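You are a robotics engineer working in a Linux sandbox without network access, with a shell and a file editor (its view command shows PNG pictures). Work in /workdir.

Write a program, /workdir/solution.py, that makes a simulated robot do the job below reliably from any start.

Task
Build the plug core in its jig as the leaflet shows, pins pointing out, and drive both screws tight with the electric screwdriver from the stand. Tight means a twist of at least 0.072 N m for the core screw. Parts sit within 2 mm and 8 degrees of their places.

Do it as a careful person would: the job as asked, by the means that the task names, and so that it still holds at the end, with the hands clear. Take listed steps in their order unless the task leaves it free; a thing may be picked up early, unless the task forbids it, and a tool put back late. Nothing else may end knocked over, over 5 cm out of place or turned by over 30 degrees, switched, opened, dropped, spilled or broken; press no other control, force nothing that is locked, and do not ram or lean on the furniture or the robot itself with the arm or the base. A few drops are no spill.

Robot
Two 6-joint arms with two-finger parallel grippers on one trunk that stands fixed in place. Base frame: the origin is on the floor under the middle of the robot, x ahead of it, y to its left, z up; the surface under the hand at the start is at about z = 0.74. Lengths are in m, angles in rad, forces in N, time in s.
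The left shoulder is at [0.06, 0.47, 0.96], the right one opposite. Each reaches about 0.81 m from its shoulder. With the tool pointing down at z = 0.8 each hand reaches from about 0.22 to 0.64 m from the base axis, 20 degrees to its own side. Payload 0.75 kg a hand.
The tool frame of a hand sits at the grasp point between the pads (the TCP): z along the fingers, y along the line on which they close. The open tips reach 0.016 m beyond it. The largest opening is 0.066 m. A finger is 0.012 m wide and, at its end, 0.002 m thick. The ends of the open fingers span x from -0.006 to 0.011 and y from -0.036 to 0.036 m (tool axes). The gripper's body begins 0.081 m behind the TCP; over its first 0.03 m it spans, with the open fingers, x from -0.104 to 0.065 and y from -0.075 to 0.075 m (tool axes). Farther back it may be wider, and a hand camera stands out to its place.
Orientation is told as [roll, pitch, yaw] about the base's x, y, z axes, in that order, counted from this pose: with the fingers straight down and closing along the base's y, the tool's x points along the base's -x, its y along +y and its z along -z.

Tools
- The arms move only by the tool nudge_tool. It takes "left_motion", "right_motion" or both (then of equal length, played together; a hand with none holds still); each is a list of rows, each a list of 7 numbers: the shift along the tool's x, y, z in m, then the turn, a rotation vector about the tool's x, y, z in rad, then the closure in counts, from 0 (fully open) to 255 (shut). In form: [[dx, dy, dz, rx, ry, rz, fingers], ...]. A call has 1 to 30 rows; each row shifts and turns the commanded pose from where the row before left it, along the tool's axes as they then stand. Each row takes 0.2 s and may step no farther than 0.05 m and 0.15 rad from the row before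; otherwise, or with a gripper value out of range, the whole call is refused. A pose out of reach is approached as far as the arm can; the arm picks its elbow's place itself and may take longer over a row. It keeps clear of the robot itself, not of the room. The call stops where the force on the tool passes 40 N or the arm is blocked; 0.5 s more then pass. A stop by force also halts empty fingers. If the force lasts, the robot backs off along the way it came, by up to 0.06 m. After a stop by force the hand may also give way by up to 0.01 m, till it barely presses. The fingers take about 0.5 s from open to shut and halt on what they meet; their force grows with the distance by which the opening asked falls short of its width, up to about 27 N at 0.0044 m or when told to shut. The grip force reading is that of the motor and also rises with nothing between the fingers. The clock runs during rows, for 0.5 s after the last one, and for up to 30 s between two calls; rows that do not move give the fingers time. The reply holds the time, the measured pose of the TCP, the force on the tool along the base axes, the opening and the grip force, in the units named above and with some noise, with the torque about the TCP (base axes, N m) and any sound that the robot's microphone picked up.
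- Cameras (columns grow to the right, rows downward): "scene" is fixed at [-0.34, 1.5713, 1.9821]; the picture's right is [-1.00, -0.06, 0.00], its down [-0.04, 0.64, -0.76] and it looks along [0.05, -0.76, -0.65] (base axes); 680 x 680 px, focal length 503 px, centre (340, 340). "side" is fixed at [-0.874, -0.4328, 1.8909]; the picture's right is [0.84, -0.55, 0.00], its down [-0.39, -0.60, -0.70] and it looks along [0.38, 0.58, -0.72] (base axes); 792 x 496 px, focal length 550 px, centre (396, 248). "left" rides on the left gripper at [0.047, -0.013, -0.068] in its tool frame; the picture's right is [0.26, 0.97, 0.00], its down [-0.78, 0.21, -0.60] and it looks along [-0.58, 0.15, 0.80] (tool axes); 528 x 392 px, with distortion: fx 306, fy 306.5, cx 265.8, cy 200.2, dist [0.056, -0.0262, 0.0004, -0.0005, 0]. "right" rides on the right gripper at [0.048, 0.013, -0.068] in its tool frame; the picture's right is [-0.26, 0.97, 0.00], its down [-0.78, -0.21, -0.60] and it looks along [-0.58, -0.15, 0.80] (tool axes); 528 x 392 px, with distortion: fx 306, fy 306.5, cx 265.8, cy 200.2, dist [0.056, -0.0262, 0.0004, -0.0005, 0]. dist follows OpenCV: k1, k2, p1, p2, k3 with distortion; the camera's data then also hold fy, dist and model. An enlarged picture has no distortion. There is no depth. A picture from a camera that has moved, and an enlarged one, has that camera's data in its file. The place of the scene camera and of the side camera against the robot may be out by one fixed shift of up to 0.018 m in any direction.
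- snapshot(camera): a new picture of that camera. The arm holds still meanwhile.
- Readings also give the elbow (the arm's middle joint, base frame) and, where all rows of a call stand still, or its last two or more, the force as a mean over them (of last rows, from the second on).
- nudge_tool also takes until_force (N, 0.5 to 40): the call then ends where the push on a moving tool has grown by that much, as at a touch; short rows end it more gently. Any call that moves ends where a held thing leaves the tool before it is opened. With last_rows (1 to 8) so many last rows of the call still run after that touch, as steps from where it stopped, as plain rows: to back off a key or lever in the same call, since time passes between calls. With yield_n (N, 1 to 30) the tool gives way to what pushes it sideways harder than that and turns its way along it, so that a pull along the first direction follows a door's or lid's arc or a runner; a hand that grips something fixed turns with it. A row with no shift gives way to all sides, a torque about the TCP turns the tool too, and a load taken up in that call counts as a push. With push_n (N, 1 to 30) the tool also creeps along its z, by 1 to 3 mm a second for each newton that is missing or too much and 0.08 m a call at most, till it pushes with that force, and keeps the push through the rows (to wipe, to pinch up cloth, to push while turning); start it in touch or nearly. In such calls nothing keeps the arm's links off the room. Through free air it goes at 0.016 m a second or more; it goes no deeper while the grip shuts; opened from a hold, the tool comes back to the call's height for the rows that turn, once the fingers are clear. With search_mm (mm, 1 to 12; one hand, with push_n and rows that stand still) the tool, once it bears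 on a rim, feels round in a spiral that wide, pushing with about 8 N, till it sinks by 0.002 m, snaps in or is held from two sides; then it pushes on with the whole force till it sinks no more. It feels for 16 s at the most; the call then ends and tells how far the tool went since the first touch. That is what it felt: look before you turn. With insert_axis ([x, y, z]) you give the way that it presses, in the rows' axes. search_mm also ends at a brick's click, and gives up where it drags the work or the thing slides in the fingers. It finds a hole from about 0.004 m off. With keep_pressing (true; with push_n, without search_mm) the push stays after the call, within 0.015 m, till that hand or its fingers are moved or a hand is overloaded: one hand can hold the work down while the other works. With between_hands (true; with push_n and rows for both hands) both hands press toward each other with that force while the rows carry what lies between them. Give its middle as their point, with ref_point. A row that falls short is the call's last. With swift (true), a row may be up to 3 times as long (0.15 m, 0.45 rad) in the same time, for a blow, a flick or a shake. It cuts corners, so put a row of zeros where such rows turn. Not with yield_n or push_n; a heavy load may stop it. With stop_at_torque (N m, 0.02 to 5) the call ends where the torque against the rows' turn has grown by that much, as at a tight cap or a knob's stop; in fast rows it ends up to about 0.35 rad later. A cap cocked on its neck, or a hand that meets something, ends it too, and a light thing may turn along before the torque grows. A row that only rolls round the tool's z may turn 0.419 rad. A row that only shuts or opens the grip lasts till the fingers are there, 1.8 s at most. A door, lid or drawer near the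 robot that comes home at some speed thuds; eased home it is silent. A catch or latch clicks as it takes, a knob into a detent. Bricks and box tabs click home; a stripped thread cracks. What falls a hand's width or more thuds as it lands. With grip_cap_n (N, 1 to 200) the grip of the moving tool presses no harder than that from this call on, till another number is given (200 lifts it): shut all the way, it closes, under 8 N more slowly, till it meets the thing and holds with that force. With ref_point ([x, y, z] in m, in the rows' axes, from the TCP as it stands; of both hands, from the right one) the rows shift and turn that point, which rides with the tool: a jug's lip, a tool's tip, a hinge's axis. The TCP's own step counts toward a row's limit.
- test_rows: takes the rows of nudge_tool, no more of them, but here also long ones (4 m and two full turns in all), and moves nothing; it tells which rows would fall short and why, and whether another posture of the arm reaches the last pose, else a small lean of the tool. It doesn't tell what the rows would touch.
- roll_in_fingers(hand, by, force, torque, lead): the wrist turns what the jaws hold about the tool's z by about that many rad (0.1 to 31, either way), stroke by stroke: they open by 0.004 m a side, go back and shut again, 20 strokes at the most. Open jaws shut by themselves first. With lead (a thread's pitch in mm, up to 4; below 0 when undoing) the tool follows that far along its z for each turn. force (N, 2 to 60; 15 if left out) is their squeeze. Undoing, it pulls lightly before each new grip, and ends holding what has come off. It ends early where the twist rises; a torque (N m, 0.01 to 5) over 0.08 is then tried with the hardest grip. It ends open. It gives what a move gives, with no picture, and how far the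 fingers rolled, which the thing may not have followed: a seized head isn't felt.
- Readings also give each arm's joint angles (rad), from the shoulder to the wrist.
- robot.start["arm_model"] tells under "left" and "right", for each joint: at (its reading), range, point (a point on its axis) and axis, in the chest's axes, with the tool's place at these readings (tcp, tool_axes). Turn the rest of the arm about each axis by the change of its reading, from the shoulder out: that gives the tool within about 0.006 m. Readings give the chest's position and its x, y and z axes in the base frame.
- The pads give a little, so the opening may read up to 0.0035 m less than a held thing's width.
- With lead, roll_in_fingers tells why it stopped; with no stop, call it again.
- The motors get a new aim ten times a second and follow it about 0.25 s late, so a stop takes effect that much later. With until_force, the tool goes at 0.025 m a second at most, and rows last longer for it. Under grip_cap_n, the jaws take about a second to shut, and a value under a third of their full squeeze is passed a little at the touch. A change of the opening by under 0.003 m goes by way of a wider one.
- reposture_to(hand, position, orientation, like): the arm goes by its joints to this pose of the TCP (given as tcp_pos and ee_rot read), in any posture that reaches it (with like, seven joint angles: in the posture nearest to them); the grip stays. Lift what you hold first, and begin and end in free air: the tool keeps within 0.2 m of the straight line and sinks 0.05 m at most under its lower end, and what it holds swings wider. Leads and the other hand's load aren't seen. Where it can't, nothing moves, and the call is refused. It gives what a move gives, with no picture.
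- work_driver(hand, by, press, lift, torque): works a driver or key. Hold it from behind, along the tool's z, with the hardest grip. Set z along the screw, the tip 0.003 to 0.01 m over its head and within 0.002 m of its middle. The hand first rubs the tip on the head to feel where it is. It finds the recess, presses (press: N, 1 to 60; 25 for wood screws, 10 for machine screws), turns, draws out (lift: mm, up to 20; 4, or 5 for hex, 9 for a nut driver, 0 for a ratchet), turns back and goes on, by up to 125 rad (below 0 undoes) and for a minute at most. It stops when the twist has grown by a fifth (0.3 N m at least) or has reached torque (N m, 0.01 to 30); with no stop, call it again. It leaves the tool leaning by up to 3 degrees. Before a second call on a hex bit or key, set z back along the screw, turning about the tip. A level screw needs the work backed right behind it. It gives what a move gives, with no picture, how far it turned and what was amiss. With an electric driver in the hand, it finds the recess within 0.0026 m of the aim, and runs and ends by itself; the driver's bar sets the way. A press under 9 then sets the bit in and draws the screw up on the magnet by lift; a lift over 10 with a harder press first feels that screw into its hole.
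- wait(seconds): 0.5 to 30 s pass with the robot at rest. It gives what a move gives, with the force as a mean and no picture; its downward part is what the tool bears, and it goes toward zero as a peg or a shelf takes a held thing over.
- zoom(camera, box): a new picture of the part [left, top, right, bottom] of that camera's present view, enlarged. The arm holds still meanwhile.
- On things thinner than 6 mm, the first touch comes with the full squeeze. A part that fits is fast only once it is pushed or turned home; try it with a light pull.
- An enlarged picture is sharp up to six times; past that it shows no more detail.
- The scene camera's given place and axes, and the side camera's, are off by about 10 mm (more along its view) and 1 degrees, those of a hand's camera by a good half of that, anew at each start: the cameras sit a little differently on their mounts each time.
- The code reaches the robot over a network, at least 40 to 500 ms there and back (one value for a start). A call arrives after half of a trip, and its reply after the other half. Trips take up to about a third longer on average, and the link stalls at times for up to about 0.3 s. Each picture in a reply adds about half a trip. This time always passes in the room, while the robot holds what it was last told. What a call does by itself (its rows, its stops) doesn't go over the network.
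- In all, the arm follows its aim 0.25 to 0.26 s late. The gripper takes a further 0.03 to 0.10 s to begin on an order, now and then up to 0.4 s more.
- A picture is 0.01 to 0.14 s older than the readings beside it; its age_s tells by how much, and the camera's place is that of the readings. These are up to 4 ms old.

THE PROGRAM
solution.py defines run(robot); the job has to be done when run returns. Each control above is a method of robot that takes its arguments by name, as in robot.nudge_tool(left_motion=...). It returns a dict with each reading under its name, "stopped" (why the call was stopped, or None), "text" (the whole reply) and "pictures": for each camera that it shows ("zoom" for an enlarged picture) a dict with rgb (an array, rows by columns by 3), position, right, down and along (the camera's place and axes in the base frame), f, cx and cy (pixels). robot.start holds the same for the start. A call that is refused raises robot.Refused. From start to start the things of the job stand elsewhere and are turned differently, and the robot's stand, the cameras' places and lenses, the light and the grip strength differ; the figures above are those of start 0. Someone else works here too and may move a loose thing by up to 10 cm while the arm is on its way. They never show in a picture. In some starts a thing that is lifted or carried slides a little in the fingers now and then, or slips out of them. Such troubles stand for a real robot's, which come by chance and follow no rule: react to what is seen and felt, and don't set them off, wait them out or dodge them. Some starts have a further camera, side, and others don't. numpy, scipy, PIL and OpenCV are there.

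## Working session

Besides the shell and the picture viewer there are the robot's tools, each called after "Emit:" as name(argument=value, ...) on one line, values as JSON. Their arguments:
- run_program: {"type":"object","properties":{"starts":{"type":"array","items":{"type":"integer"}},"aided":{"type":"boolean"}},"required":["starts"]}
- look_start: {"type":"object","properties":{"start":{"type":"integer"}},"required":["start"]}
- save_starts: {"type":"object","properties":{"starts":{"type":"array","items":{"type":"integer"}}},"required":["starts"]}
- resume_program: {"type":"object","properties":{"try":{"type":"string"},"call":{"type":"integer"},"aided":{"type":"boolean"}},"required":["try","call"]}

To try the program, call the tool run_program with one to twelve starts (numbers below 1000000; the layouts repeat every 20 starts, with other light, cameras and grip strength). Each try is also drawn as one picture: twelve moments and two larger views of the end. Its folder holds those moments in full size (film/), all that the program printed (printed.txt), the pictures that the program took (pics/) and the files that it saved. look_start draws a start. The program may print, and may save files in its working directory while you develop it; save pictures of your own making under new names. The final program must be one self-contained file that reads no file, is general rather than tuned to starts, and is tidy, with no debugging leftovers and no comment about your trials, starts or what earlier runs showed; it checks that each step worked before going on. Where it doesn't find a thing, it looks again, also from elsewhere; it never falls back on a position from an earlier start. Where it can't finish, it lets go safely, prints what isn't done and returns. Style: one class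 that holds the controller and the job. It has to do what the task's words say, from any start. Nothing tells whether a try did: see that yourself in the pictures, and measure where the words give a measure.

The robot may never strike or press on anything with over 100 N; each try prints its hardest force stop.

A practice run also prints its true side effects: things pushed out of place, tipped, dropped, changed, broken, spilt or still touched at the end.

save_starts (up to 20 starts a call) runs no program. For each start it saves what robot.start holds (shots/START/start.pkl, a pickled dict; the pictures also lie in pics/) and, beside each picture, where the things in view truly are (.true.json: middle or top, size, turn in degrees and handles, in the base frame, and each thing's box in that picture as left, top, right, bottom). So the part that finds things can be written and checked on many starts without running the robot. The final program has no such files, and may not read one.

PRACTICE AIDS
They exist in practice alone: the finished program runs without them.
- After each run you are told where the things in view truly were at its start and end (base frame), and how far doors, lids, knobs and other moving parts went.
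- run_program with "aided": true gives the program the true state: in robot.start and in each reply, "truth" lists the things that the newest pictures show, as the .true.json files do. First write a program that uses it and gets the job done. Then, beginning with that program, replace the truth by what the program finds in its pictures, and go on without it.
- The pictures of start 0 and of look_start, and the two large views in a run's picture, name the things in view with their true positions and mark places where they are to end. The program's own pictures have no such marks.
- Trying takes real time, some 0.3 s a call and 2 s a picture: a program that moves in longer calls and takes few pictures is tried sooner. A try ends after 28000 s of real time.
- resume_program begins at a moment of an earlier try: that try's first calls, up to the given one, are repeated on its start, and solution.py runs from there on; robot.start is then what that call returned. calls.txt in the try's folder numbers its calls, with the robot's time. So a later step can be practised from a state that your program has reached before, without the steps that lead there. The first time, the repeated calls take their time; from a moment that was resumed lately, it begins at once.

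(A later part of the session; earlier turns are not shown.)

```bash
cd /workdir; cat src/f_handle.py
```

```text
    def middle_of(self, name):
        return apply(self.pose_of(name), SHAPES[kind_of(name)]["points"].mean(0))

    def doubt_of(self, name):
        base = self.base[name]
        if base in HANDS:
            return MEASURED if name in POCKETS else HELD_DRIVER if name == "driver" else HELD
        if self.socket[name] is None:
            return LOOSE if base else CLOSE
        if base == "holder":
            return TOTTERING if name in SCREWS else POCKETED
        return THREADED if name in SCREWS else SEATED

    def doubts_about(self, hand, name):
        """How far the thing may be off, with all that it stands in or bears, and what the hand holds."""
        bottoms = (self.stack_under(name)[0], hand)
        stacks = sorted((self.stack_under(other) for other in self.base), key=len)
        return {stack[-1]: self.doubt_of(stack[-1]) for stack in stacks if stack[0] in bottoms}

    def look_at(self, hand, name, radius=0.035):
        return self.study(hand, self.picture(hand, self.middle_of(name), radius), self.doubts_about(hand, name))

    def sees_hold(self, name, picture):
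        """Finds anew how a thing sits in the fingers."""
        hand = self.base[name]
        bodies, groups = self.scene(hand, {name: PINCHED if name in POCKETS else 2 * self.doubt_of(name)})
        if name in SCREWS:
            body, seen = fit_small_hold(picture, bodies, groups, name, 0.1, (0, 3, -3, 6, -6, 10, -10))
        elif name in POCKETS:
            body, seen = fit_small_hold(picture, bodies, groups, name, 0.22, [0])
        else:
            body = fit_large_hold(picture, bodies, groups, name)
            seen = body["match"] > (0.85 if name == "driver" else 0.6)
        if seen:
            self.local[name] = self.mount[hand] @ body["pose"]
        return seen

    def measure_hold(self, name, near):
        """Carries a part to near that pose, but with bare table behind it, and sees how it sits in the fingers."""
        hand, middle = self.base[name], apply(near, SHAPES[kind_of(name)]["points"].mean(0))
        camera = near @ inverse(self.local[name]) @ self.mount[hand]
        shifts = lattice(range(-160, 161, 20), range(-160, 161, 20), (10, 40)) * MM
        sight = middle + np.outer(np.arange(0, 0.2, 0.005), unit(middle - camera[:3, 3])) + shifts[:, None]
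        heights = height_under(self.obstacles()[-1], sight)
        clutter = np.sum((heights > TABLE + MM) & (sight[..., 2] > TABLE - 0.015) & (sight[..., 2] < heights + 0.02), 1)
        poses = [shifted(near, shift) for shift in shifts]
        choice = self.easiest(name, poses, 3 * clutter + 20 * length(shifts), 0)
        self.travel(hand, (near if choice is None else poses[choice]) @ inverse(self.local[name]))
        return self.sees_hold(name, self.picture(hand, self.middle_of(name), 0.012 + size_of(name) / 2))

    def sees_held(self, name, beside, centre, radius):
        """Measures in one picture a held thing and what is beside it; small parts are taken as last measured."""
        hand = self.base[name]
        for width in (radius, radius + 0.03):
            picture, hold = self.picture(hand, centre, width), self.local[name]
            seen = self.study(hand, picture, self.doubts_about(hand, beside))
            if name not in POCKETS and seen.get(name, 0) < (0.93 if name == "driver" else 0.65):
                self.local[name] = hold
                if not self.sees_hold(name, picture):
                    continue
                seen = self.study(hand, picture, {**self.doubts_about(hand, beside), name: MEASURED})
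            if seen and (name == "cover" or seen.get(beside, 0) > (0.68 if name == "driver" else 0)):
                return True
        return False

    def views_of(self, point, distance, pitches=(-15, 0, -30, -45), apart=0.45):
        """Hands and poses from which a camera sees the point, the easiest first, each from another side."""
        maps, views = self.obstacles(), []
        for hand in self.mount:
            bearing = np.arctan2(*(point - SHOULDERS[hand])[1::-1])
            spot = apply(self.mount[hand], unit(np.array([0, -0.2, 1])) * distance)
            angles = lattice(np.arange(-150, 151, 30), pitches, [0])[:, :2]
            poses = np.array([hand_pose(point, bearing + side * DEG, pitch * DEG) @ frame(None, TIP - spot)
                              for side, pitch in angles])
            sight = np.linspace(self.mount[hand][:3, 3], spot, 20)
            costs = strain(self.joints_for(hand, poses)) + np.sum(((angles - (0, pitches[0])) / (120, 40)) ** 2, 1)
            costs += 3 * (headroom(maps[1], poses, sight) < -0.025) + self.variety(len(costs))
            costs[self.clearance(hand, poses, OPEN, maps[1:]) < 0.012] = np.inf
            views += [(cost, hand, pose) for cost, pose in zip(costs, poses) if np.isfinite(cost)]
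        chosen = []
        for _, hand, pose in sorted(views, key=lambda view: view[0]):
            if all(length((pose @ self.mount[hand] - other @ self.mount[by])[:3, 3]) > apart * distance
                   for by, other in chosen):
                chosen.append((hand, pose))
        return chosen

    def find(self, name):
        """Looks for a thing all over the bench, beginning where it was last seen."""
        if name in self.base:
            return
        for other in ("shell", "cover"):
            if name in ("shell", "cover", "tray") and self.base.get(other, True) is None:
                self.forget(other)
        near = self.last_seen.setdefault(name, self.middle_of("holder") if name in POCKETS else np.r_[0.4, 0, TABLE])
        spots = lattice((0.26, 0.41, 0.56, 0.68), np.arange(-0.375, 0.4, 0.15), [TABLE])
        spots = sorted(spots[self.on_bench(spots, -0.03)], key=lambda spot: length(spot - near))
        tiles = apply(self.pose_of("jig"), lattice(range(-54, 55, 36), (-32, 0, 32), [20]) * MM) if self.done else []
        rounds = [(np.r_[near[:2], TABLE], 3, [])] + [(spot, 1, []) for spot in spots]
        rounds.insert(4, (np.mean(tiles, 0) if self.done else near, 3, tiles))
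        for point, count, also in rounds:
            for hand, pose in (self.views_of(point, 0.22) or self.views_of(point, 0.36, (0, 15, -15)))[:count]:
                self.travel(hand, pose)
                wide, masks = self.scan(hand)
                if name in POCKETS:
                    self.search(hand, name, [*(patch[1] for patch in self.patches(hand, wide, masks, name)), *also])
                if name in self.base:
                    return
        self.setbacks += 3
        raise InterruptedError(f"the {name} is nowhere to be seen")

    def search(self, hand, name, points):
        """Looks closely at places where a small part may lie, and follows up the most promising."""
        leads = [self.close_look(hand, name, point, 18 * MM) for point in points]
        leads = [lead for lead in leads if lead[1] and lead[1][0]["bodies"][0]["match"] > 0.7]
        for lead in sorted(leads, key=lambda lead: -worth(lead[1][0]))[:2]:
            if self.identify(name, *lead):
                break

    def look_into_holder(self):
        """Notes which of the small parts are in the holder's pockets."""
        self.find("holder")
        for hand, pose in self.views_of(self.middle_of("holder"), 0.19)[:3]:
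            wanted = [name for name in POCKETS if name not in (*self.base, *self.last_seen)]
            if not wanted:
                break
            self.travel(hand, pose)
            picture = self.picture(hand, self.middle_of("holder"), 0.08)
            if not self.study(hand, picture, {"holder": FAR}):
                self.forget("holder")
                raise InterruptedError("the holder is not where it was")
            for name in wanted:
                self.note_seated(name, "holder", at(*POCKETS[name], SLOT_FLOOR))
            seen = self.study(hand, picture, self.doubts_about(hand, "holder"))
            for name in set(wanted) - set(seen):
                del self.base[name]

    def locate(self, name):
        """Makes sure that the places of a part and of all that stands round it are known."""
        for other in (*FIXTURES, *self.large_parts):
            self.find(other)
        if name in POCKETS and name not in (*self.base, *self.last_seen):
            self.look_into_holder()
        self.find(name)

    # ------------------------------------------------------------ planning

    def variety(self, count):
        """Costs drawn by chance, so that what has gone wrong is tried in another way."""
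        return max(self.setbacks - 1, 0) * self.chance.random(count)

    def goals_of(self, name):
        """The poses to which a thing must be brought: far enough into its seat to be let go, or onto the core."""
        if name == "driver":
            return [frame(about_z(angle * DEG), self.over_seat("core", 33)[:3, 3]) for angle in range(0, 360, 10)]
        base, seat = SEATS[name]
        seat = raised(self.pose_of(base) @ seat, (SEAT_DEPTHS[kind_of(name)] - GUIDED) * MM)
        return [seat @ symmetry for symmetry in symmetries(kind_of(name))]

    def over_stand(self, level):
        """The driver's poses with its bit at a level (mm) over the stand's hole, turned each way."""
        return [self.pose_of("stand") @ frame(about_z(angle * DEG), (STAND_TOP + level) * MM * UP)
                for angle in DRIVER_TURNS]

    def reach_costs(self, hand, tools, widths, maps, slack=0.0):
        """The cost of each pose of the tool round a thing of that width; tight room for the fingers costs extra."""
        costs = np.where(tools[:, 2, 2] < np.where(tools[:, 2, 3] > TABLE + 0.08, 0.2, -0.5), 0.0, np.inf)
        for height in (0, HOVER):
            rows = np.isfinite(costs)
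            if rows.any():
                costs[rows] += strain(self.joints_for(hand, frame(None, height * UP) @ tools[rows]), 10 * slack)
        for width in np.unique(widths):
            for gap, heights, penalty in ((1, maps, np.inf), (5, maps, np.inf), (5, maps[:2] + maps[3:], 2),
                                          (10, maps, 1.3), (16, maps, 0.7)):
                rows = (widths == width) & np.isfinite(costs)
                if rows.any():
                    spare = self.clearance(hand, tools[rows], width + gap, heights)
                    costs[rows] += np.where(spare > -slack, 0, penalty)
        return costs

    def grip_costs(self, name, pose, maps, skew=0):
        """The cost of every grip of every hand on the thing at that pose."""
        table = GRIPS[kind_of(name)]
        tools = pose @ table["pose"] @ skewed(skew)
        return np.concatenate([table["cost"] / 2 + self.reach_costs(hand, tools, table["width"], maps)
                               for hand in self.mount])

    def free_spots(self, name):
        """Points on the table with the most room round them, near where both arms reach."""
        room = cv2.distanceTransform(np.uint8(self.obstacles(name)[0] < TABLE + MM), cv2.DIST_L2, 3) * MM
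        spots = lattice(np.arange(0.24, 0.6, 0.01), np.arange(-0.36, 0.36, 0.01), [TABLE])
        spots = spots[self.on_bench(spots, 0.04 + size_of(name) / 2)]
        wanted = size_of(name) / 2 + 0.04
        scores = np.minimum(height_under(room, spots), wanted) - 0.1 * length(spots[:, :2] - (0.36, 0))
        chosen = []
        for _ in range(4):
            chosen.append(spots[scores.argmax()])
            scores[length(spots - chosen[-1]) < 0.07] = -np.inf
        return chosen

    def stopovers(self, name, rests):
        """Poses on the table in those attitudes; what it costs to go on from each of them, and with each grip."""
        maps = self.obstacles(name)
        stops = [frame(about_z(yaw * DEG), spot) @ rest
                 for rest, spot, yaw in itertools.product(rests, self.free_spots(name), range(0, 360, 30))]
        stops = [stop @ twin for stop in stops for twin in symmetries(kind_of(name))[::6 if name in SCREWS else 1]]
        there = np.array([self.grip_costs(name, stop, maps) for stop in stops])
        with_grip = np.min([self.grip_costs(name, goal, maps) for goal in self.goals_of(name)], 0)
        for _ in range(3):
            from_stop = np.min(there + with_grip, 1)
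            with_grip = np.minimum(with_grip, DETOUR + np.min(there + from_stop[:, None], 0))
        return stops, from_stop, with_grip

    def plan_grip(self, name):
        """Hand, grip, width and skew by which a thing gets to its goal, if need be by way of the table."""
        def joints(pose):
            return np.vstack([self.joints_for(hand, pose @ table["pose"]) for hand in self.mount])

        maps, table, pose = self.obstacles(name), GRIPS[kind_of(name)], self.pose_of(name)
        placing = np.min([self.grip_costs(name, goal, maps) + wrist_turn(name, joints(pose), joints(goal))
                          for goal in self.goals_of(name)], 0)
        if name == "driver":
            placing = np.minimum(placing, 30) * self.driver_is_away() + np.min(
                [self.grip_costs(name, goal, maps) for goal in self.over_stand(0)] + abs(DRIVER_TURNS)[:, None] / 5, 0)
        for leeway, skew in ((1, 0), (3.5, 0), (3.5, 12), (3.5, -12)):
            taking = self.grip_costs(name, raised(pose, leeway * MM), maps, skew)
            costs = taking + placing
            if costs.min() > DETOUR + 4 and np.isfinite(taking.min()) and name != "driver":
                costs = taking + self.stopovers(name, resting_poses(kind_of(name)))[2]
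            if np.isfinite(costs.min()):
                hand, grip = divmod(np.argmin(costs + self.variety(len(costs))), len(table["cost"]))
                return list(self.mount)[hand], table["pose"][grip], table["width"][grip], skew
        self.forget(name)
        raise InterruptedError(f"no hand can get at the {name}")

    def easiest(self, name, goals, costs=0.0, slack=3 * MM):
        """The number of the pose to which the held thing is brought most easily; None if it gets to none."""
        hand = self.base[name]
        tools = np.array(goals) @ inverse(self.local[name])
        costs = (costs + self.reach_costs(hand, tools, np.full(len(tools), self.opening(hand)), self.obstacles(), slack)
                 + wrist_turn(name, self.joints[hand], self.joints_for(hand, tools)))
        return costs.argmin() if np.isfinite(costs.min()) else None

    # ------------------------------------------------------------ handling the parts

    def open_round(self, hand, name, pose, width, gaps):
        """Opens the fingers round a part by the widest of the gaps for which there is room at that pose."""
        maps = self.obstacles(name)
        roomy = [gap for gap in gaps if self.clearance(hand, pose[None], width + gap + 1, maps)[0] > -2.5 * MM]
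        self.set_fingers(hand, width + max(roomy, default=gaps[0]))

    def pinch(self, hand, name, grip, width):
        """Shuts the fingers on a thing, which their pads centre and set square."""
        self.set_fingers(hand, 0)
        if self.opening(hand) > width + 1.5:
            self.set_fingers(hand, self.opening(hand) + 4)
            self.approach(hand, raised(self.tool(hand), 3 * MM), tolerance=1 * MM, tries=3)
            self.set_fingers(hand, 0)
        if not -min(2.5, width / 2) < self.opening(hand) - width < 1.5:
            self.set_fingers(hand, max(self.opening(hand), width) + 6)
            if self.setbacks and name in SEATS:
                self.forget(name)
            raise InterruptedError(f"the fingers missed the {name}")
        off = step_between(self.pose_of(name) @ grip, self.tool(hand)) * (1, 0, 1, 0, 1, 0)
        self.note_carried(name, hand, self.tool(hand) @ inverse(moved(grip, off)))

    def rise(self, hand, gently, height):
        tool = self.tool(hand)
        self.approach(hand, raised(tool, gently), tolerance=2 * MM, stride=4 * MM, tries=1)
        self.approach(hand, raised(tool, height), tolerance=4 * MM, stride=HOVER, tries=1)

    def draw_out(self, hand, point=TIP):
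        """Lifts the hand with a shake and no sideways load, for what it holds would else drag the work along."""
        self.relax(hand)
        tool = self.tool(hand)
        self.stir(hand, [raised(tool, height * MM) for height in range(11)], [0.8 * MM] * 10 + [0], point)
        self.steer(hand, [self.joints_for(hand, raised(tool, 30 * MM))], False)

    def confirm(self, hand, name, radius):
        """Looks at a thing that is to be taken, and forgets its place if it is not there."""
        for width in (radius, 2 * radius):
            seen = self.look_at(hand, name, width)
            if name in seen:
                return
        self.forget(next(other for other in self.stack_under(name) if other not in (*seen, *BOLTED, *self.done)))
        raise InterruptedError(f"the {name} is not where it was")

    def pick(self, name, hand, grip, width, skew):
        def goal(height):
            return raised(self.pose_of(name) @ grip @ skewed(skew), height)

        self.open_round(hand, name, goal(12 * MM), width, (5, 10, 15, 24))
        self.travel(hand, goal(HOVER))
        for radius, height, tolerance in ((0.06, 16 * MM, 1.5 * MM), (0.035, 11 * MM, 0.8 * MM)):
            self.confirm(hand, name, radius)
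            if np.isinf(self.reach_costs(hand, goal(3 * MM)[None], width, self.obstacles(name), 5 * MM)):
                raise InterruptedError(f"there is no room for that grip on the {name}")
            self.approach(hand, goal(height), tolerance=tolerance, stride=12 * MM, tries=4)
        self.open_round(hand, name, goal(0), width, (5, 7, 10, 13))
        overlap = (apply(self.pose_of(name), SHAPES[kind_of(name)]["points"])[:, 2].max()
                   - apply(goal(0), TIP_CORNERS)[:, 2].min())
        self.lower(hand, goal(-4 * MM if overlap < 5 * MM else -0.5 * MM))
        self.relax(hand)
        self.pinch(hand, name, grip, width)
        self.rise(hand, 9 * MM, HOVER)

    def let_go(self, name, hand):
        """Opens the fingers without letting the arm spring down or aside."""
        self.relax(hand)
        self.open_round(hand, name, self.tool(hand), self.opening(hand), (5, 7, 10))

    def put_down(self, name, hand):
        """Sets the held part on the table so that it can be taken better, or else just as it hangs."""
        def goal(height):
            return raised(stops[choice], height) @ inverse(self.local[name])

        self.measure_hold(name, self.pose_of(name))
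        rests = [*resting_poses(kind_of(name)), laid_down(kind_of(name), FINGERS_DOWN @ self.local[name][:3, :3])]
        stops, costs, _ = self.stopovers(name, rests)
        costs = np.minimum(costs, 60)
        costs[-len(stops) // len(rests):] = 80
        for look in (True, False):
            choice = self.easiest(name, stops, costs, 2 * MM if look else 5 * MM)
            choice = self.easiest(name, stops, costs, 20 * MM) if choice is None else choice
            if choice is None:
                raise RuntimeError(f"the {name} cannot be set down")
            self.travel(hand, goal(HOVER))
            if look:
                self.scan(hand)
        self.approach(hand, goal(6 * MM), tolerance=1.5 * MM, stride=12 * MM, tries=3)
        self.lower(hand, goal(-5 * MM))
        self.let_go(name, hand)
        self.forget(name)
        self.rise(hand, 12 * MM, HOVER + 15 * MM)
        self.set_fingers(hand, OPEN)

    def stir(self, hand, poses, radii, point=TIP):
        """Leads the tool through poses while the wrist circles a point of it by the given radii."""
        angles = 1.15 * np.arange(len(poses))
        sideways = np.linalg.pinv(arm_jacobian(hand, self.joints[hand], point)[[0, 1, 5], 3:], 0.05)[:, :2]
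        circles = np.c_[np.cos(angles), np.sin(angles)] * np.array(radii)[:, None] @ sideways.T
        self.steer(hand, self.joints_for(hand, np.array(poses)), False, np.pad(circles, ((0, 0), (3, 0))))

    def over_seat(self, name, level, slide=(0, 0), dip=(0, 0)):
        """The part's pose at a level (mm) over its seat, slid aside (mm) and dipped toward one corner."""
        base, seat = SEATS[name]
        tilt = np.array(ENTRY_TILTS[kind_of(name)]) * (-dip[1], dip[0]) * DEG
        return moved(self.pose_of(base) @ seat, np.r_[np.r_[slide, level] * MM, tilt, 0])

    def off_seat(self, name):
        return apply(inverse(self.over_seat(name, 0)), self.pose_of(name)[:3, 3]) / MM

    def feel_in(self, name, hand, dip):
        """Sets the held part on the rim of its seat with one corner dipping in, and slides it till it sinks.

        It comes down along the camera's line of sight, on which its place is least well known.
        """
        def goal(*place):
            return self.over_seat(name, *place) @ inverse(self.local[name])

        def on_sight(distance):
            return goal(rim + distance * sight[2], distance * sight[:2] - 0.9 * corner, dip)

        depth, corner, point = SEAT_DEPTHS[kind_of(name)], np.sign(dip), self.local[name][:3, 3]
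        sight = unit(apply(inverse(self.over_seat(name, depth)), self.camera(hand)[:3, 3]))
        rim, push, circles = depth + 0.3, np.zeros(2), [0.8 * MM] * 6 + [0]
        self.approach(hand, raised(on_sight(2), 2.5 * MM), point, 0.6 * MM, 4)
        for distance in (2, 0, -2):
            self.lower(hand, raised(on_sight(distance), -0.5 * MM), point)
        self.lower(hand, goal(depth - 5, self.off_seat(name)[:2], dip), point)
        rim = self.off_seat(name)[2]
        for slide in (0, 0.7, 1.4, 2, 2):
            off, force = self.off_seat(name), self.force(hand)
            if off[2] < max(rim - 2.5, depth - 4, 1.5) or length(force[:2]) > 6.5:
                break
            push += 0.4 * (slide * corner - off[:2]) * (length(force[:2]) < 4)
            self.load[hand] = np.clip(self.load[hand] - 0.4 * (TOUCH - force[2]), -3, 0)
            self.stir(hand, [goal(off[2] - 2, slide * corner + push, dip)] * 7, circles, point)
        self.load[hand], off = 0, self.off_seat(name)
        self.stir(hand, [goal(off[2] - 1.5, off[:2], dip * share) for share in np.linspace(1, 0, 7)], circles, point)
        levels = np.arange(depth - GUIDED + 1)
        room = self.clearance(hand, np.array([goal(level) for level in levels]), self.opening(hand), self.obstacles())
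        self.lower(hand, goal(min(levels[room > 0], default=levels[-1]) - 2, self.off_seat(name)[:2]), point)

    def insert(self, name, hand, symmetry):
        """Tries to put the held part into its seat, that way round, and lets go if it sinks."""
        def sees_it(radius):
            return self.sees_held(name, base, self.over_seat(name, depth + 8)[:3, 3], radius + size_of(name) / 3)

        base, depth = SEATS[name][0], SEAT_DEPTHS[kind_of(name)]
        self.local[name] = self.local[name] @ inverse(symmetry)
        dips = lattice((1, -1, 0.3, -0.3), (1, -1, 0.3, -0.3), [0])[:, :2]
        costs = 10 * (2 - abs(dips).sum(1))
        for _ in range(4):
            if name in POCKETS and not self.measure_hold(name, self.over_seat(name, HOVER / MM)):
                break
            choice = self.easiest(name, [self.over_seat(name, depth - GUIDED, dip=dip) for dip in dips], costs)
            if choice is None:
                break
            costs[choice] += 9
            self.travel(hand, self.over_seat(name, HOVER / MM) @ inverse(self.local[name]))
            if not sees_it(0.05) and name not in POCKETS:
                break
            above = self.over_seat(name, depth + 10, dip=dips[choice])
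            self.approach(hand, above @ inverse(self.local[name]), self.local[name][:3, 3], 1.5 * MM, 3, 15 * MM)
            if not sees_it(0.03):
                break
            self.feel_in(name, hand, dips[choice])
            if self.off_seat(name)[2] < depth - (3 if name in POCKETS else 1.5):
                self.let_go(name, hand)
                self.note_seated(name, *SEATS[name])
                self.rise(hand, 9 * MM, 25 * MM)
                self.set_fingers(hand, OPEN)
                return True
            self.draw_out(hand)
        return False

    def sits_right(self, hand, name):
        picture = self.picture(hand, self.middle_of(name), 0.045)
        self.local[name] = self.socket[name]
        seen = self.study(hand, picture, {**self.doubts_about(hand, name), name: UNPROVEN})
        off = step_between(self.socket[name], self.local[name])
        self.local[name] = self.socket[name]
        askew = length(off[3:5 if name in SCREWS else 6]) > (9 if name in POCKETS else 5) * DEG
        return seen.get(name, 0) > 0.7 and length(off[:3]) < 1.8 * MM and not askew

    def is_seen_seated(self, name):
        """Whether a part sits as noted, seen aslant; a new screw, which may just lie so, is seen from two sides."""
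        def is_proven_by(hand):
            side = unit(middle - self.camera(hand)[:3, 3])
            if all(side @ other < np.cos(20 * DEG) for other in sides) and self.sits_right(hand, name):
                sides.append(side)
            return len(sides) > (name in SCREWS and name not in self.done)

        middle, sides = self.middle_of(name), []
        for hand in sorted(set(self.mount) - self.parked):
            sight = middle - self.camera(hand)[:3, 3]
            in_view = length(sight) < 0.18 and unit(sight) @ self.camera(hand)[:3, 2] > 0.8
            if in_view and unit(sight)[2] > -np.cos(18 * DEG) and is_proven_by(hand):
                return True
        for hand, pose in self.views_of(middle, 0.14, (10, 0, 25))[:5 if name in self.done or sides else 3]:
            self.travel(hand, pose)
            if is_proven_by(hand):
                return True
        return False

    def is_home(self, name):
        """Looks whether a part sits home, and keeps the list of those that do."""
        self.note_seated(name, *SEATS[name])
        if self.is_seen_seated(name):
            self.done.add(name)
        else:
            self.done.discard(name)
            self.forget(name)
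        return name in self.done

    def fit(self, name):
        """Brings a part from wherever it is into its seat."""
        place = self.middle_of(name) if name in self.base else self.last_seen.get(name, UP)
        at_seat = name in self.done or length((place - self.over_seat(name, 0)[:3, 3])[:2]) < 10 * MM
        if at_seat and self.base.get(name) not in HANDS and self.is_home(name):
            return
        for _ in range(4):
            if self.base.get(name) not in HANDS:
                self.locate(name)
                self.pick(name, *self.plan_grip(name))
            hand, choice = self.base[name], self.easiest(name, self.goals_of(name))
            if choice is None or not self.insert(name, hand, symmetries(kind_of(name))[choice]):
                self.put_down(name, hand)
            elif self.is_home(name):
                return
            if choice is not None and name in STEPS:
                self.mend(name)
        raise InterruptedError(f"the {name} does not go home")

    def mend(self, name):
        """Sees to it that the parts before this one, as far as they show, still sit home."""
        for earlier in STEPS[STEPS.index("cover") if name in SCREWS else 0:STEPS.index(name)]:
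            self.persist(self.fit, earlier)
```

```bash
cd /workdir; cat src/e_job.py
```

```text
# ---------------------------------------------------------------- the job

# The leaflet's steps in their order: each part, what it goes into, and where.
SEATS = {
    "shell": ("jig", at(0, 0, JIG_FLOOR)),
    "first fork": ("shell", at(5.95, 6.78, SLOT_FLOOR)),
    "second fork": ("shell", at(5.95, -6.78, SLOT_FLOOR)),
    "divider": ("shell", at(5.45, 0, SLOT_FLOOR)),
    "cutout": ("shell", at(-14.05, 0, SLOT_FLOOR)),
    "carrier": ("shell", at(26.5, 0, SLOT_FLOOR)),
    "cover": ("shell", at(0, 0, SHELL_FLANGE)),
    "first screw": ("cover", at(0, SCREW_HOLE, 4)),
    "second screw": ("cover", at(0, -SCREW_HOLE, 4)),
}
STEPS = tuple(SEATS)
# Once it is screwed shut, a core that has left its jig is put back as a whole.
SEATS["core"] = SEATS["shell"]
SEAT_DEPTHS = {"shell": 6, "fork": 8, "divider": 8, "cutout": 8, "carrier": 8, "cover": 4, "screw": 12, "core": 6}
GUIDED = 4
ENTRY_TILTS = {"shell": (1.5, 1.5), "fork": (9, 3.5), "divider": (10, 3), "cutout": (5, 6), "carrier": (4, 5),
               "cover": (-1, -1), "screw": (5, 5), "core": (1.5, 1.5)}
SCREWS = ("first screw", "second screw")
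DRIVER_SOCKET = at(0, 0, 6)
DRIVER_TURNS = np.array([0, 15, -15, 45, -45, 90, -90, 135, -135, 180])
DRIVER_WEIGHT, DRIVING_PRESS = 2.5, 16.0
COLOURS = {"holder": "orange", "tray": "blue", "stand": "pale", "jig": "pale", "shell": "grey", "cover": "grey",
           "cutout": "pale", "fork": "brass", "divider": "black", "carrier": "black", "screw": "black",
           "driver": "black", "core": "grey"}
BOLTED = ("stand", "jig")
FIXTURES = ("holder", "tray", *BOLTED)
NAMES = (*FIXTURES, *SEATS, "driver", "leaflet")

ARM_DOUBT = np.r_[np.array([1.2, 1.2, 1.5, 2.5, 2.5, 2.5]) * DEG, 0.02, 0.02, spread(1.5, 1.5, 1.5, 0.5, 0.5, 0.5),
                  np.full(3, 1.0 * MM)]
FAR, CLOSE = spread(15, 15, 10, 3, 3, 4), spread(5, 5, 2, 0.2, 0.2, 3)
SEATED, UNPROVEN = spread(0.5, 0.5, 0.003, 0.01, 0.01, 2), spread(0.4, 0.4, 2, 2, 2, 3)
THREADED, LOOSE = spread(0.25, 0.25, 3, 0.01, 0.01, 0.01), spread(3, 3, 0.15, 3, 3, 6)
HELD, HELD_DRIVER = spread(1.5, 0.3, 0.15, 0.4, 3, 1.5), spread(3, 0.3, 3, 0.3, 3, 0.5)
PINCHED, MEASURED = spread(0.2, 0.2, 0.01, 0.02, 0.02, 1.5), np.full(6, 1e-6)
LYING, LEANING = spread(1.5, 1.5, 0.3, 2, 2, 6), spread(1.5, 1.5, 0.3, 5, 5, 9)
POCKETED, TOTTERING = spread(0.7, 0.7, 0.1, 0.5, 0.5, 2.5), spread(0.7, 0.7, 0.3, 12, 12, 0.01)
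TOUCH, BUMP = 3.0, 14.0
HOVER = 0.035
DETOUR = 8.0
OPEN = 66.0


def worth(guess):
    """How well pictures bear out a guess at a part's pose; lying flat is likelier than leaning."""
    return evidence(guess["bodies"]) * (0.7 if guess["rest"] is None else 1)


class PlugCoreJob:
    """The controller of both arms and the job that they do.

    A step that goes wrong but can be tried again raises InterruptedError; RuntimeError ends the job.
    """

    def __init__(self, robot):
        self.robot = robot
        self.joints, self.aim, self.mount, self.nominal_mount = {}, {}, {}, {}
        self.bias = {hand: np.zeros(6) for hand in HANDS}
        self.lean = {hand: np.zeros(6) for hand in HANDS}
        self.closure = {hand: 0 for hand in HANDS}
        self.load = {hand: 0.0 for hand in HANDS}
        self.parked = set()
        self.take(robot.start)
        # One Kalman filter holds the errors of both arms and the places of all free-standing things.
        sizes = [len(ARM_DOUBT)] * 2 + [4] * len(NAMES)
        self.slots = dict(zip(HANDS + NAMES, np.split(np.arange(sum(sizes)), np.cumsum(sizes))))
        self.estimate = np.zeros(sum(sizes))
        self.covariance = np.diag(np.r_[ARM_DOUBT, ARM_DOUBT, np.zeros(4 * len(NAMES))] ** 2)
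        # What bears each thing (None if it stands free), its pose on that, and the socket's pose if it is in one.
        self.base, self.local, self.socket = {}, {}, {}
        self.done, self.loose, self.last_seen = set(), list(SCREWS), {}
        self.large_parts = ("shell", "cover")
        self.overviews = []
        self.setbacks, self.chance = 0, np.random.default_rng(0)

    # ------------------------------------------------------------ where things are

    def tool(self, hand):
        return true_pose(hand, self.joints[hand], self.estimate[self.slots[hand]])

    def camera(self, hand):
        return self.tool(hand) @ self.mount[hand]

    def joints_for(self, hand, poses):
        """The readings at which the tool truly has one or many poses."""
        errors = self.estimate[self.slots[hand]]
        joints = backward(hand, frame(None, -errors[14:]) @ poses @ inverse(moved(np.eye(4), errors[8:14])))
        return joints - joint_errors(joints - joint_errors(joints, errors), errors)

    def pose_of(self, name, estimate=None):
        if name in HANDS:
            return self.tool(name)
        if self.base[name]:
            return self.pose_of(self.base[name]) @ self.local[name]
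        place = (self.estimate if estimate is None else estimate)[self.slots[name]]
        return frame(about_z(place[3]), place[:3]) @ self.local[name]

    def stack_under(self, name):
        """The thing and all that bears it, from the bottom up."""
        return [*self.stack_under(self.base[name]), name] if self.base.get(name) else [name]

    def note_standing(self, name, pose, doubt=0.1, height_doubt=0.3 * MM):
        self.base[name], self.local[name], self.socket[name] = None, frame(pose[:3, :3]), None
        self.restart(self.slots[name], np.r_[pose[:3, 3], 0], [doubt, doubt, height_doubt, 10 * doubt])

    def restart(self, slot, values, doubts):
        self.estimate[slot] = values
        self.covariance[slot, :] = self.covariance[:, slot] = 0
        self.covariance[slot, slot] = np.square(doubts)

    def note_carried(self, name, base, pose):
        self.base[name], self.local[name], self.socket[name] = base, inverse(self.pose_of(base)) @ pose, None

    def note_seated(self, name, base, socket):
        self.base[name], self.local[name], self.socket[name] = base, socket, socket

    def forget(self, name):
        self.last_seen[name] = self.middle_of(name)
        for other in [other for other in self.base if name in self.stack_under(other)]:
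            del self.base[other]

    def learn(self, hand, name, seen, doubt):
        """Corrects the arm's errors and the thing's place by the pose in which the camera saw it."""
        def surprise(estimate):
            camera = true_pose(hand, self.joints[hand], estimate[self.slots[hand]]) @ self.mount[hand]
            return step_between(seen, inverse(camera) @ self.pose_of(name, estimate) @ inverse(self.local[name]))

        slot = self.slots[name]
        if name not in BOLTED:
            self.covariance[slot, slot] += np.square([1 * MM, 1 * MM, 0, 1 * DEG])
        along_sight = np.r_[0.004 * seen[:3, 3] @ seen[:3, :3], 0, 0, 0]
        noise = 9 * doubt + np.diag(spread(0.15, 0.15, 0.15, 0.4, 0.4, 0.3) ** 2) + np.outer(along_sight, along_sight)
        estimate, slopes = self.estimate, np.zeros((6, len(self.estimate)))
        for first in (True, False, False):
            gap = surprise(estimate)
            for index in np.r_[self.slots[hand], slot]:
                slopes[:, index] = (surprise(estimate + 1e-5 * (np.arange(len(estimate)) == index)) - gap) / 1e-5
            was_moved = first and gap @ np.linalg.solve(slopes @ self.covariance @ slopes.T + noise, gap) > 25
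            if was_moved and name not in BOLTED:
                self.covariance[slot, slot] += np.square([30 * MM, 30 * MM, 0, 20 * DEG])
            gain = self.covariance @ slopes.T @ np.linalg.inv(slopes @ self.covariance @ slopes.T + noise)
            estimate = self.estimate - gain @ (gap + slopes @ (self.estimate - estimate))
        self.estimate, self.covariance = estimate, self.covariance - gain @ slopes @ self.covariance
        self.covariance = (self.covariance + self.covariance.T) / 2

    # ------------------------------------------------------------ moving

    def take(self, reply):
        self.reading = reply
        for hand in HANDS:
            rotation = Rotation.from_euler("xyz", reply[hand + "_ee_rot"]).as_matrix() @ FINGERS_DOWN
            self.joints[hand] = backward(hand, frame(rotation, reply[hand + "_tcp_pos"]))

    def opening(self, hand):
        return self.reading[hand + "_width"] / MM

    def force(self, hand):
        """What pushes on the tool, the weight of what it carries aside."""
        felt = self.reading.get(hand + "_mean force", self.reading[hand + "_contact_force"])
        return np.array(felt) + UP * self.weight_in(hand)

    def weight_in(self, hand):
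        return DRIVER_WEIGHT * (self.base.get("driver") == hand)

    def aim_for(self, hand, joints):
        """The aim at which the joints, friction aside, come to rest at those angles."""
        return joints - sag(hand, joints, self.load[hand] + self.weight_in(hand)) + self.bias[hand]

    def reset_aim(self, hand):
        """Makes the commanded pose known, without moving far; stops and long runs of rows let it stray."""
        self.lean[hand], self.bias[hand], self.load[hand] = np.zeros(6), np.zeros(6), 0.0
        for height in range(0, 60, 5):
            pose = raised(forward(hand, self.aim_for(hand, self.joints[hand])), height * MM)
            angles = Rotation.from_matrix(pose[:3, :3] @ FINGERS_DOWN).as_euler("xyz")
            with contextlib.suppress(self.robot.Refused):
                self.take(self.robot.reposture_to(hand=hand, position=pose[:3, 3].tolist(), orientation=angles.tolist(),
                                                  like=list(self.reading[hand + "_joint angles"])))
                self.aim[hand] = backward(hand, pose)
                return
        raise RuntimeError(f"the {hand} arm cannot move from where it is")

    def send(self, hand, aims):
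        """Commands the joints' aims row by row."""
        rows = []
        for aim in aims:
            for count in itertools.count(2):
                poses = [forward(hand, joints) for joints in np.linspace(self.aim[hand], aim, count)]
                steps = np.array([step_between(*pair) for pair in zip(poses, poses[1:])])
                if length(steps[:, :3]).max() < 0.047 and length(steps[:, 3:]).max() < 0.145:
                    break
            rows += [step + [self.closure[hand]] for step in steps.tolist()]
            self.aim[hand] = aim
        for first in range(0, len(rows), 30):
            self.take(self.robot.nudge_tool(**{hand + "_motion": rows[first:first + 30]}))
            shortfalls = [text for key, text in self.reading.items() if key.startswith(hand + " hand out of reach")]
            for reason in filter(None, [self.reading["stopped"], *shortfalls]):
                self.reset_aim(hand)
                raise InterruptedError(reason)

    def steer(self, hand, route, free=True, extra=0.0):
        """Leads the joints along a route, aiming far enough ahead to overcome their friction.

        In free air, what the joints still lack afterwards is added to later aims.
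        """
        here, lean, aims = self.joints[hand], self.lean[hand], []
        play = PLAY + PLAY_PER_NEWTON * self.weight_in(hand)
        for joints in route:
            share = np.clip((joints - here) / (0.0006, 0.001, 0.002, 0.002, 0.002, 0.004), -1, 1)
            here, lean = joints, share * play + (1 - abs(share)) * lean
            aims.append(self.aim_for(hand, joints) + lean)
        self.send(hand, np.array(aims) + extra)
        ahead = here + lean - self.joints[hand]
        self.lean[hand] = np.clip(ahead, -play, play)
        if free and length(self.force(hand) * (0.4, 0.4, 1)) < TOUCH + 0.5:
            change = (ahead - self.lean[hand]) * (0.7, 0.7, 0.6, 0.4, 0.25, 0.4)
            self.bias[hand] = np.clip(self.bias[hand] + change, -0.025, 0.025)

    def approach(self, hand, goal, point=TIP, tolerance=0.7 * MM, tries=6, stride=8 * MM):
        """Brings a point of the tool straight to its goal, correcting by the readings on the way."""
        start = self.tool(hand)
        way = gap_between(start, goal, point)
        count = int(length(way[:3]) / stride) + 1
        for k in range(1, count + tries):
            share = min(k / count, 1)
            rotation = turn(share * way[3:]) @ start[:3, :3]
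            target = frame(rotation, apply(start, point) + share * way[:3] - rotation @ point)
            self.steer(hand, [self.joints_toward(hand, target, point)])
            if length(self.force(hand)) > BUMP:
                self.relax(hand)
                raise InterruptedError("the hand has met something")
            gap = gap_between(self.tool(hand), goal, point)
            if k >= count and length(gap[:3] * (1, 1, 0.7)) < tolerance and length(gap[3:]) < 20 * tolerance:
                break

    def lower(self, hand, goal, point=TIP, stride=2 * MM, touch=TOUCH):
        """Lets a point of the tool down till it is at its goal or something bears it."""
        def left():
            return -gap_between(self.tool(hand), goal, point)[2]

        weight = self.load[hand]
        for _ in range(int(left() / stride) + 8):
            before = left()
            if before < 0.7 * MM or self.force(hand)[2] > touch:
                break
            self.steer(hand, [self.joints_toward(hand, raised(goal, max(before - stride, 0)), point)], False)
            self.load[hand] -= 1.0 * (before - left() < 0.3 * min(before, 2 * MM))
        self.load[hand] = weight

    def press(self, hand, joints, force, rows=1):
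        """Holds the joints at those angles while the hand presses straight down with a force."""
        self.lean[hand], self.load[hand] = np.zeros(6), -force
        self.send(hand, [self.aim_for(hand, joints)] * rows)

    def relax(self, hand):
        """Takes the push off the joints, so that the arm stays put when the fingers open or shut."""
        self.press(hand, self.joints[hand], 0.0)

    def joints_toward(self, hand, goal, point):
        """Joints that put the point at its goal, sparing the sticky big joints where the wrist can do it."""
        gap = gap_between(self.tool(hand), goal, point)
        if length(gap[:3]) > 4 * MM or length(gap[3:]) > 3 * DEG:
            return self.joints_for(hand, goal)
        weights = 1 / spread(0.2, 0.2, 0.4, 0.6, 0.6, 0.6)
        slopes = arm_jacobian(hand, self.joints[hand], point) * weights[:, None]
        reluctance = np.array([0.006, 0.006, 0.003, 0.02, 0.02, 0.05]) ** -2
        return self.joints[hand] + np.linalg.solve(slopes.T @ slopes + np.diag(reluctance), slopes.T @ (gap * weights))

    def set_fingers(self, hand, opening):
        self.closure[hand] = int(round(255 * (1 - np.clip(opening / OPEN, 0, 1))))
        self.send(hand, [self.aim[hand]])

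    def obstacles(self, *ignored):
        return height_maps([{"model": SHAPES[kind_of(name)], "pose": self.pose_of(name)}
                            for name, base in self.base.items() if name not in ignored and base not in HANDS])

    def clearance(self, hand, poses, opening, maps):
        """For each pose of the tool, the room to spare under hand and forearm and before the robot's platform."""
< truncated lines 282-408 >
... hand from the outline of its fingers."""
        fits = []
        for opening in (40, OPEN):
            self.set_fingers(hand, opening)
            picture = self.picture(hand)
            pose = inverse(self.nominal_mount[hand])
            fingers = {"name": "fingers", "model": fingers_shape(self.opening(hand)), "pose": pose,
                       "groups": ["fingers"], "fitted": True}
            groups = {"fingers": {"pose": pose, "spread": spread(6, 6, 6, 0.4, 0.4, 0.4), "step": np.zeros(6)}}
            trials = [np.r_[pose[2, :3] * depth * MM, 0, 0, 0] for depth in range(-12, 13, 3)]
            step = best_shift(shrunk(picture, 3), [fingers], groups, "fingers", GREEN, 25, trials)[1]
            move_group([fingers], groups, "fingers", step)
            fits += [body for body in track(picture, [fingers], groups)[0] if body["match"] > 0.55]
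        if fits:
            steps = [step_between(pose, body["pose"]) for body in fits]
            self.mount[hand] = inverse(moved(pose, np.mean(steps, 0)))
        return bool(fits)

    def scan(self, hand):
        """Looks over the hand's whole view for those large things whose places are unknown."""
        wide = self.picture(hand)
        masks = colour_masks(wide)
        self.overviews.append((hand, self.joints[hand], wide, masks))
        for name in FIXTURES:
            if name in self.base and self.share_in_view(hand, wide, name) > 0.7:
                if not self.study(hand, wide, {name: FAR}) and name not in BOLTED:
                    self.forget(name)
        for name in (*FIXTURES, *self.large_parts, *{"driver"} & set(self.last_seen)):
            for votes, point in self.patches(hand, wide, masks, name) if name not in self.base else ():
                if self.recognise(hand, wide, votes, point, name):
                    break
        return wide, masks

    def share_in_view(self, hand, picture, name):
        bodies, _ = self.scene(hand, {})
        body = next(body for body in bodies if body["name"] == name)
        pixels = project(picture, apply(body["pose"], body["model"]["points"]))
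        free = sample(render(picture, bodies[:1], GREEN)[2], pixels, cv2.INTER_NEAREST) < 0
        return np.mean(free & np.all((pixels > 0) & (pixels < picture["rgb"].shape[1::-1]), 1))

    def votes_for(self, hand, picture, masks, name):
        """For each pixel 1 if it has the thing's colour, -1 if not, and 0 if something known may have it there."""
        colour, (bodies, _) = COLOURS[kind_of(name)], self.scene(hand, {})
        shades, _, owners = render(picture, bodies, GREEN)
        alike = [number for number, body in enumerate(bodies)
                 if body["name"] in ("fingers", "driver", "leaflet") or COLOURS[kind_of(body["name"])] == colour]
        known = np.isin(owners, alike) | (colour == "black") & (shades.max(2) < 70)
        return np.float32(np.where(masks[colour], 1, -1) * (cv2.dilate(np.uint8(known), np.ones((5, 5))) == 0))

    def patches(self, hand, picture, masks, name):
        """Patches of the thing's colour and size that nothing known explains: votes for it, and its place."""
        kind, camera, votes = kind_of(name), self.camera(hand), self.votes_for(hand, picture, masks, name)
        mark, size = (masks["red"], 0.02) if kind == "stand" else (masks[COLOURS[kind]], size_of(name))
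        heights = self.obstacles(*NAMES * (name in FIXTURES))[0] + (0.108 if kind == "stand" else 0.006)
        found = []
        for outline in cv2.findContours(np.uint8(mark & (votes != 0)), cv2.RETR_LIST, cv2.CHAIN_APPROX_NONE)[0]:
            if cv2.contourArea(outline, True) < -6:
                middle, sides, _ = cv2.minAreaRect(outline)
                depths = np.arange(0.05, 0.7, MM)
                sight = apply(camera, np.outer(depths, sight_lines(picture, middle)))
                hit = np.argmax(sight[:, 2] < height_under(heights, sight))
                ratio = (max(sides) + 1) * depths[hit] / picture["f"] / size
                if hit and 0.4 < ratio < 1.7 and self.on_bench(sight[hit]):
                    found.append((abs(np.log(ratio)), sight[hit]))
        return [(votes, point) for _, point in sorted(found, key=lambda patch: patch[0])[:3]]

    def on_bench(self, points, margin=0.0):
        """Whether points lie over this station's part of the bench, to which the jig is bolted."""
        if "jig" not in self.base:
            return np.all(abs(points[..., :2] - (0.44, 0)) < (0.28, 0.52), -1)
        return np.all(abs(apply(inverse(self.pose_of("jig")), points)[..., :2]) + margin < (0.385, 0.23), -1)

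    def likely_poses(self, hand, picture, votes, spot, kind, rests, count, reach):
        """The attitudes and poses (camera frame) in which a thing near that spot fits the picture, best first."""
        options, stride = [], 6 if size_of(kind) > 0.1 else 15
        for rest in rests:
            yaws = np.arange(0, 360 if abs(rest[2, 2]) < 0.999 else ALIKE_AFTER.get(kind, 360), stride) - 180
            poses = inverse(self.camera(hand)) @ np.array([frame(about_z(yaw * DEG), spot) @ rest for yaw in yaws])
            options += [(score, kind, rest, pose)
                        for score, pose in outline_fits(picture, votes, SHAPES[kind], poses, reach)[:count]]
        return [option[1:] for option in sorted(options, key=lambda option: -option[0]) if option[0] > 0.3]

    def best_pose(self, hand, picture, name, options, doubt):
        """Fits the options to the picture's edges and returns the best one's body, with its attitude and doubt."""
        fits = []
        for kind, rest, pose in options:
            bodies = self.scene(hand, {})[0][:1 if name in FIXTURES else None]
            bodies.append({"name": name, "kind": kind, "rest": rest, "model": SHAPES[kind], "pose": pose,
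                           "groups": [name], "fitted": True})
            if kind == "stand":
                bodies.insert(1, dict(bodies[-1], name="driver", model=SHAPES["driver"], fitted=False))
            pivot = frame(self.camera(hand)[:3, :3].T, pose[:3, 3])
            groups = {name: {"pose": pivot, "spread": doubt, "step": np.zeros(6)}}
            refine(shrunk(picture, 3), bodies, groups, GREEN, (8, 5, 3))
            fits.append((bodies, groups))
        fits = [track(picture, *fit) for fit in sorted(fits, key=lambda fit: -evidence(fit[0]))[:4]]
        bodies, groups = max(fits, key=lambda fit: evidence(fit[0]))
        return dict(bodies[-1], doubt=groups[name].get("doubt"))

    def recognise(self, hand, wide, votes, point, name):
        """Tries a large thing in every attitude on a patch of its colour, and notes it if it fits."""
        kind, size = kind_of(name), size_of(name)
        spot = np.r_[point[:2], TABLE if name in FIXTURES else height_under(self.obstacles()[0], point)]
        options = [option for rival in (("shell", "cover") if kind in ("shell", "cover") else (kind,))
                   for option in self.likely_poses(hand, wide, votes, spot, rival, resting_poses(rival), 8, size / 3)]
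        if not options:
            return False
        close = self.picture(hand, apply(self.camera(hand) @ options[0][2], SHAPES[kind]["points"].mean(0)),
                             0.8 * size + 0.01)
        found = [self.best_pose(hand, close, name, options, spread(15, 15, 10, 3, 3, 10))]
        prop = self.prop_near(spot, size) if name in self.last_seen and name not in FIXTURES else None
        if prop and found[0]["match"] < 0.75 and name != "driver":
            options += self.likely_poses(hand, wide, votes, spot, kind, leaning_poses(kind), 2, size / 3)
            found.append(self.best_pose(hand, close, name, options, spread(5, 5, 5, 12, 12, 12)))
        body = max(found, key=lambda body: evidence([body]))
        hidden = body["shown"] < 1.3 * size / body["pose"][2, 3] * close["f"]
        if hidden or body["kind"] != kind or body["match"] < (0.8 if name in BOLTED else 0.6):
            return False
        pose = self.camera(hand) @ body["pose"]
        rest = max(resting_poses(kind), key=lambda rest: rest[2, :3] @ pose[2, :3])
        if prop and rest[2, :3] @ pose[2, :3] < np.cos(6 * DEG):
            self.note_carried(name, prop, pose)
            return True
        self.note_standing(name, laid_flat(pose, rest, spot[2]), height_doubt=(0.3 if name in FIXTURES else 2) * MM)
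        self.learn(hand, name, body["pose"] @ inverse(self.local[name]), body["doubt"])
        if name == "stand" and "driver" not in (*self.base, *self.last_seen):
            self.note_seated("driver", "stand", DRIVER_SOCKET)
        return True

    def close_look(self, hand, name, point, reach):
        """A close picture of where a small part may lie, and its likeliest poses there, each with its attitude."""
        kind, size = kind_of(name), size_of(name)
        prop = self.prop_near(point, size)
        if prop:
            self.study(hand, self.picture(hand, point, 0.07), self.doubts_about(hand, prop))
        look = self.picture(hand, point, reach + size)
        look.update(camera=self.camera(hand), bodies=self.scene(hand, {})[0])
        brush = np.ones((2 + int(MM / length(point - look["camera"][:3, 3]) * look["f"]),) * 2)
        edges = cv2.morphologyEx(render(look, look["bodies"], GREEN)[0].sum(2), cv2.MORPH_GRADIENT, brush)
        look["known"] = dict(look, edges=np.float32(edges > 0))
        votes = self.votes_for(hand, look, colour_masks(look), name)
        spot, options, guesses = np.r_[point[:2], height_under(self.obstacles()[0], point)], [], []
        for flat in (True, False)[:1 + bool(prop)]:
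            rests = resting_poses(kind) if flat else leaning_poses(kind)
            for _, rest, pose in self.likely_poses(hand, look, votes, spot, kind, rests, 3 if flat else 1, reach)[:8]:
                options.append((rest if flat else None, look["camera"] @ pose))
        if prop == "holder":
            pockets = [self.pose_of(prop) @ at(*POCKETS[other], SLOT_FLOOR) for other in POCKETS if kind in other]
            options += [(None, pose) for pose in pockets if length(pose[:3, 3] - point) < reach + size / 2]
        for rest, pose in options:
            pose, bodies = fit_to_looks([look], SHAPES[kind], pose, LEANING if rest is None else LYING)
            guesses.append({"pose": pose, "rest": rest, "bodies": bodies})
        return look, sorted(guesses, key=worth, reverse=True)[:5]

    def identify(self, name, look, guesses):
        """Tests guesses at a small part's pose from two more sides, and notes the best if it holds."""
        model, looks = SHAPES[kind_of(name)], [look]
        point = apply(guesses[0]["pose"], model["points"].mean(0))
        views = self.views_of(point, 0.15, (5, -10, 20), 0.7) + self.views_of(point, 0.24, (5, -10, 20, -30), 0.5)
        for hand, pose in views[:2]:
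            self.travel(hand, pose)
            look, more = self.close_look(hand, name, point, 10 * MM)
            looks, guesses = looks + [look], guesses + more
        heights = self.obstacles()[0]
        for guess in guesses:
            pose, rest = fit_to_looks(looks, model, guess["pose"], LOOSE)[0], guess["rest"]
            if rest is not None:
                points = apply(pose, np.vstack([model["points"], model["centre"]]))
                floors = height_under(heights, points)
                pose = laid_flat(pose, rest, floors[abs(floors - points[:, 2].min()).argmin()])
            guess.update(pose=pose, bodies=fit_to_looks(looks, model, pose, spread(1.5, 1.5, 0.15, 1, 1, 1.8))[1])
        best = max(guesses, key=worth)
        # Corners of the pale fixtures look much like the cutout, so at first it must show in full.
        needed = 400 if name == "cutout" and self.setbacks < 4 else 170
        if not views or evidence(best["bodies"]) < needed or np.mean([body["match"] for body in best["bodies"]]) < 0.65:
            return False
        if best["rest"] is None:
            self.note_carried(name, self.prop_near(point, 0.1), best["pose"])
        else:
            self.note_standing(name, best["pose"], 5 * MM)
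        return True

    def prop_near(self, point, reach):
        """The fixture, if any, against which a thing at that point may lean."""
        gaps = [(max((abs(apply(inverse(self.pose_of(name)), point)) - SHAPES[name]["points"].max(0))[:2]), name)
                for name in FIXTURES if name in self.base]
        return min(gaps + [(reach / 2, "")])[1]

    def find_leaflet(self):
        """Finds the leaflet's easel as a long straight border between green table and white paper."""
        cell = 0.005
        ground = lattice(np.arange(0, 1.1, cell), np.arange(-0.8, 0.8, cell), [TABLE]).reshape(220, 320, 3)
        green = pale = np.zeros(ground.shape[:2], bool)
        for hand, joints, picture, masks in self.overviews:
            camera = true_pose(hand, joints, self.estimate[self.slots[hand]]) @ self.mount[hand]
            pixels = np.float32(project(picture, apply(inverse(camera), ground)))
            green = green | (cv2.remap(np.uint8(masks["green"]), pixels, None, cv2.INTER_NEAREST) > 0)
            pale = pale | (cv2.remap(np.uint8(masks["pale"]), pixels, None, cv2.INTER_NEAREST) > 0)
        votes = np.float32(np.where(green, -1, pale))
        offsets = lattice(np.arange(-55, 56), np.arange(-55, 56), [0]).reshape(111, 111, 3) * cell
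        fits = []
        for yaw in np.arange(-135, -44, 1.5) * DEG:
            along, back, _ = np.moveaxis(offsets @ about_z(yaw), -1, 0)
            stencil = np.where((abs(along) < 0.21) & (back > 0), 1, -1) * (abs(along) < 0.25) * (abs(back) < 0.03)
            scores = cv2.filter2D(votes, -1, np.float32(stencil / abs(stencil).sum())) * (ground[..., 0] < 0.75)
            scores *= abs(ground[..., 1]) < 0.45
            fits.append((scores.max(), frame(about_z(yaw), ground.reshape(-1, 3)[scores.argmax()])))
        score, pose = max(fits, key=lambda fit: fit[0])
        if score > 0.45:
            self.note_standing("leaflet", pose)
            for name in [name for name in SEATS if name in self.base]:
                along, back, _ = apply(inverse(pose), self.middle_of(name))
                if back > 0 and abs(along) < 0.21 + back:
                    del self.base[name]

    def survey(self):
        """Looks over the bench from above with both hands."""
        for hand in HANDS:
            self.reset_aim(hand)
        for pitch, heading in ((-8, 0), (5, 20), (-15, -20)):
            for hand, side in (("right", -1), ("left", 1)):
                for y in (0.02, 0.14, 0.26)[::-side]:
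                    self.travel(hand, hand_pose((0.25, side * y, 1.04), -side * (8 + heading) * DEG, pitch * DEG))
                    if hand in self.mount or self.find_mount(hand):
                        self.scan(hand)
            self.find_leaflet()
            if all(name in self.base for name in (*FIXTURES, "leaflet")):
                break
```

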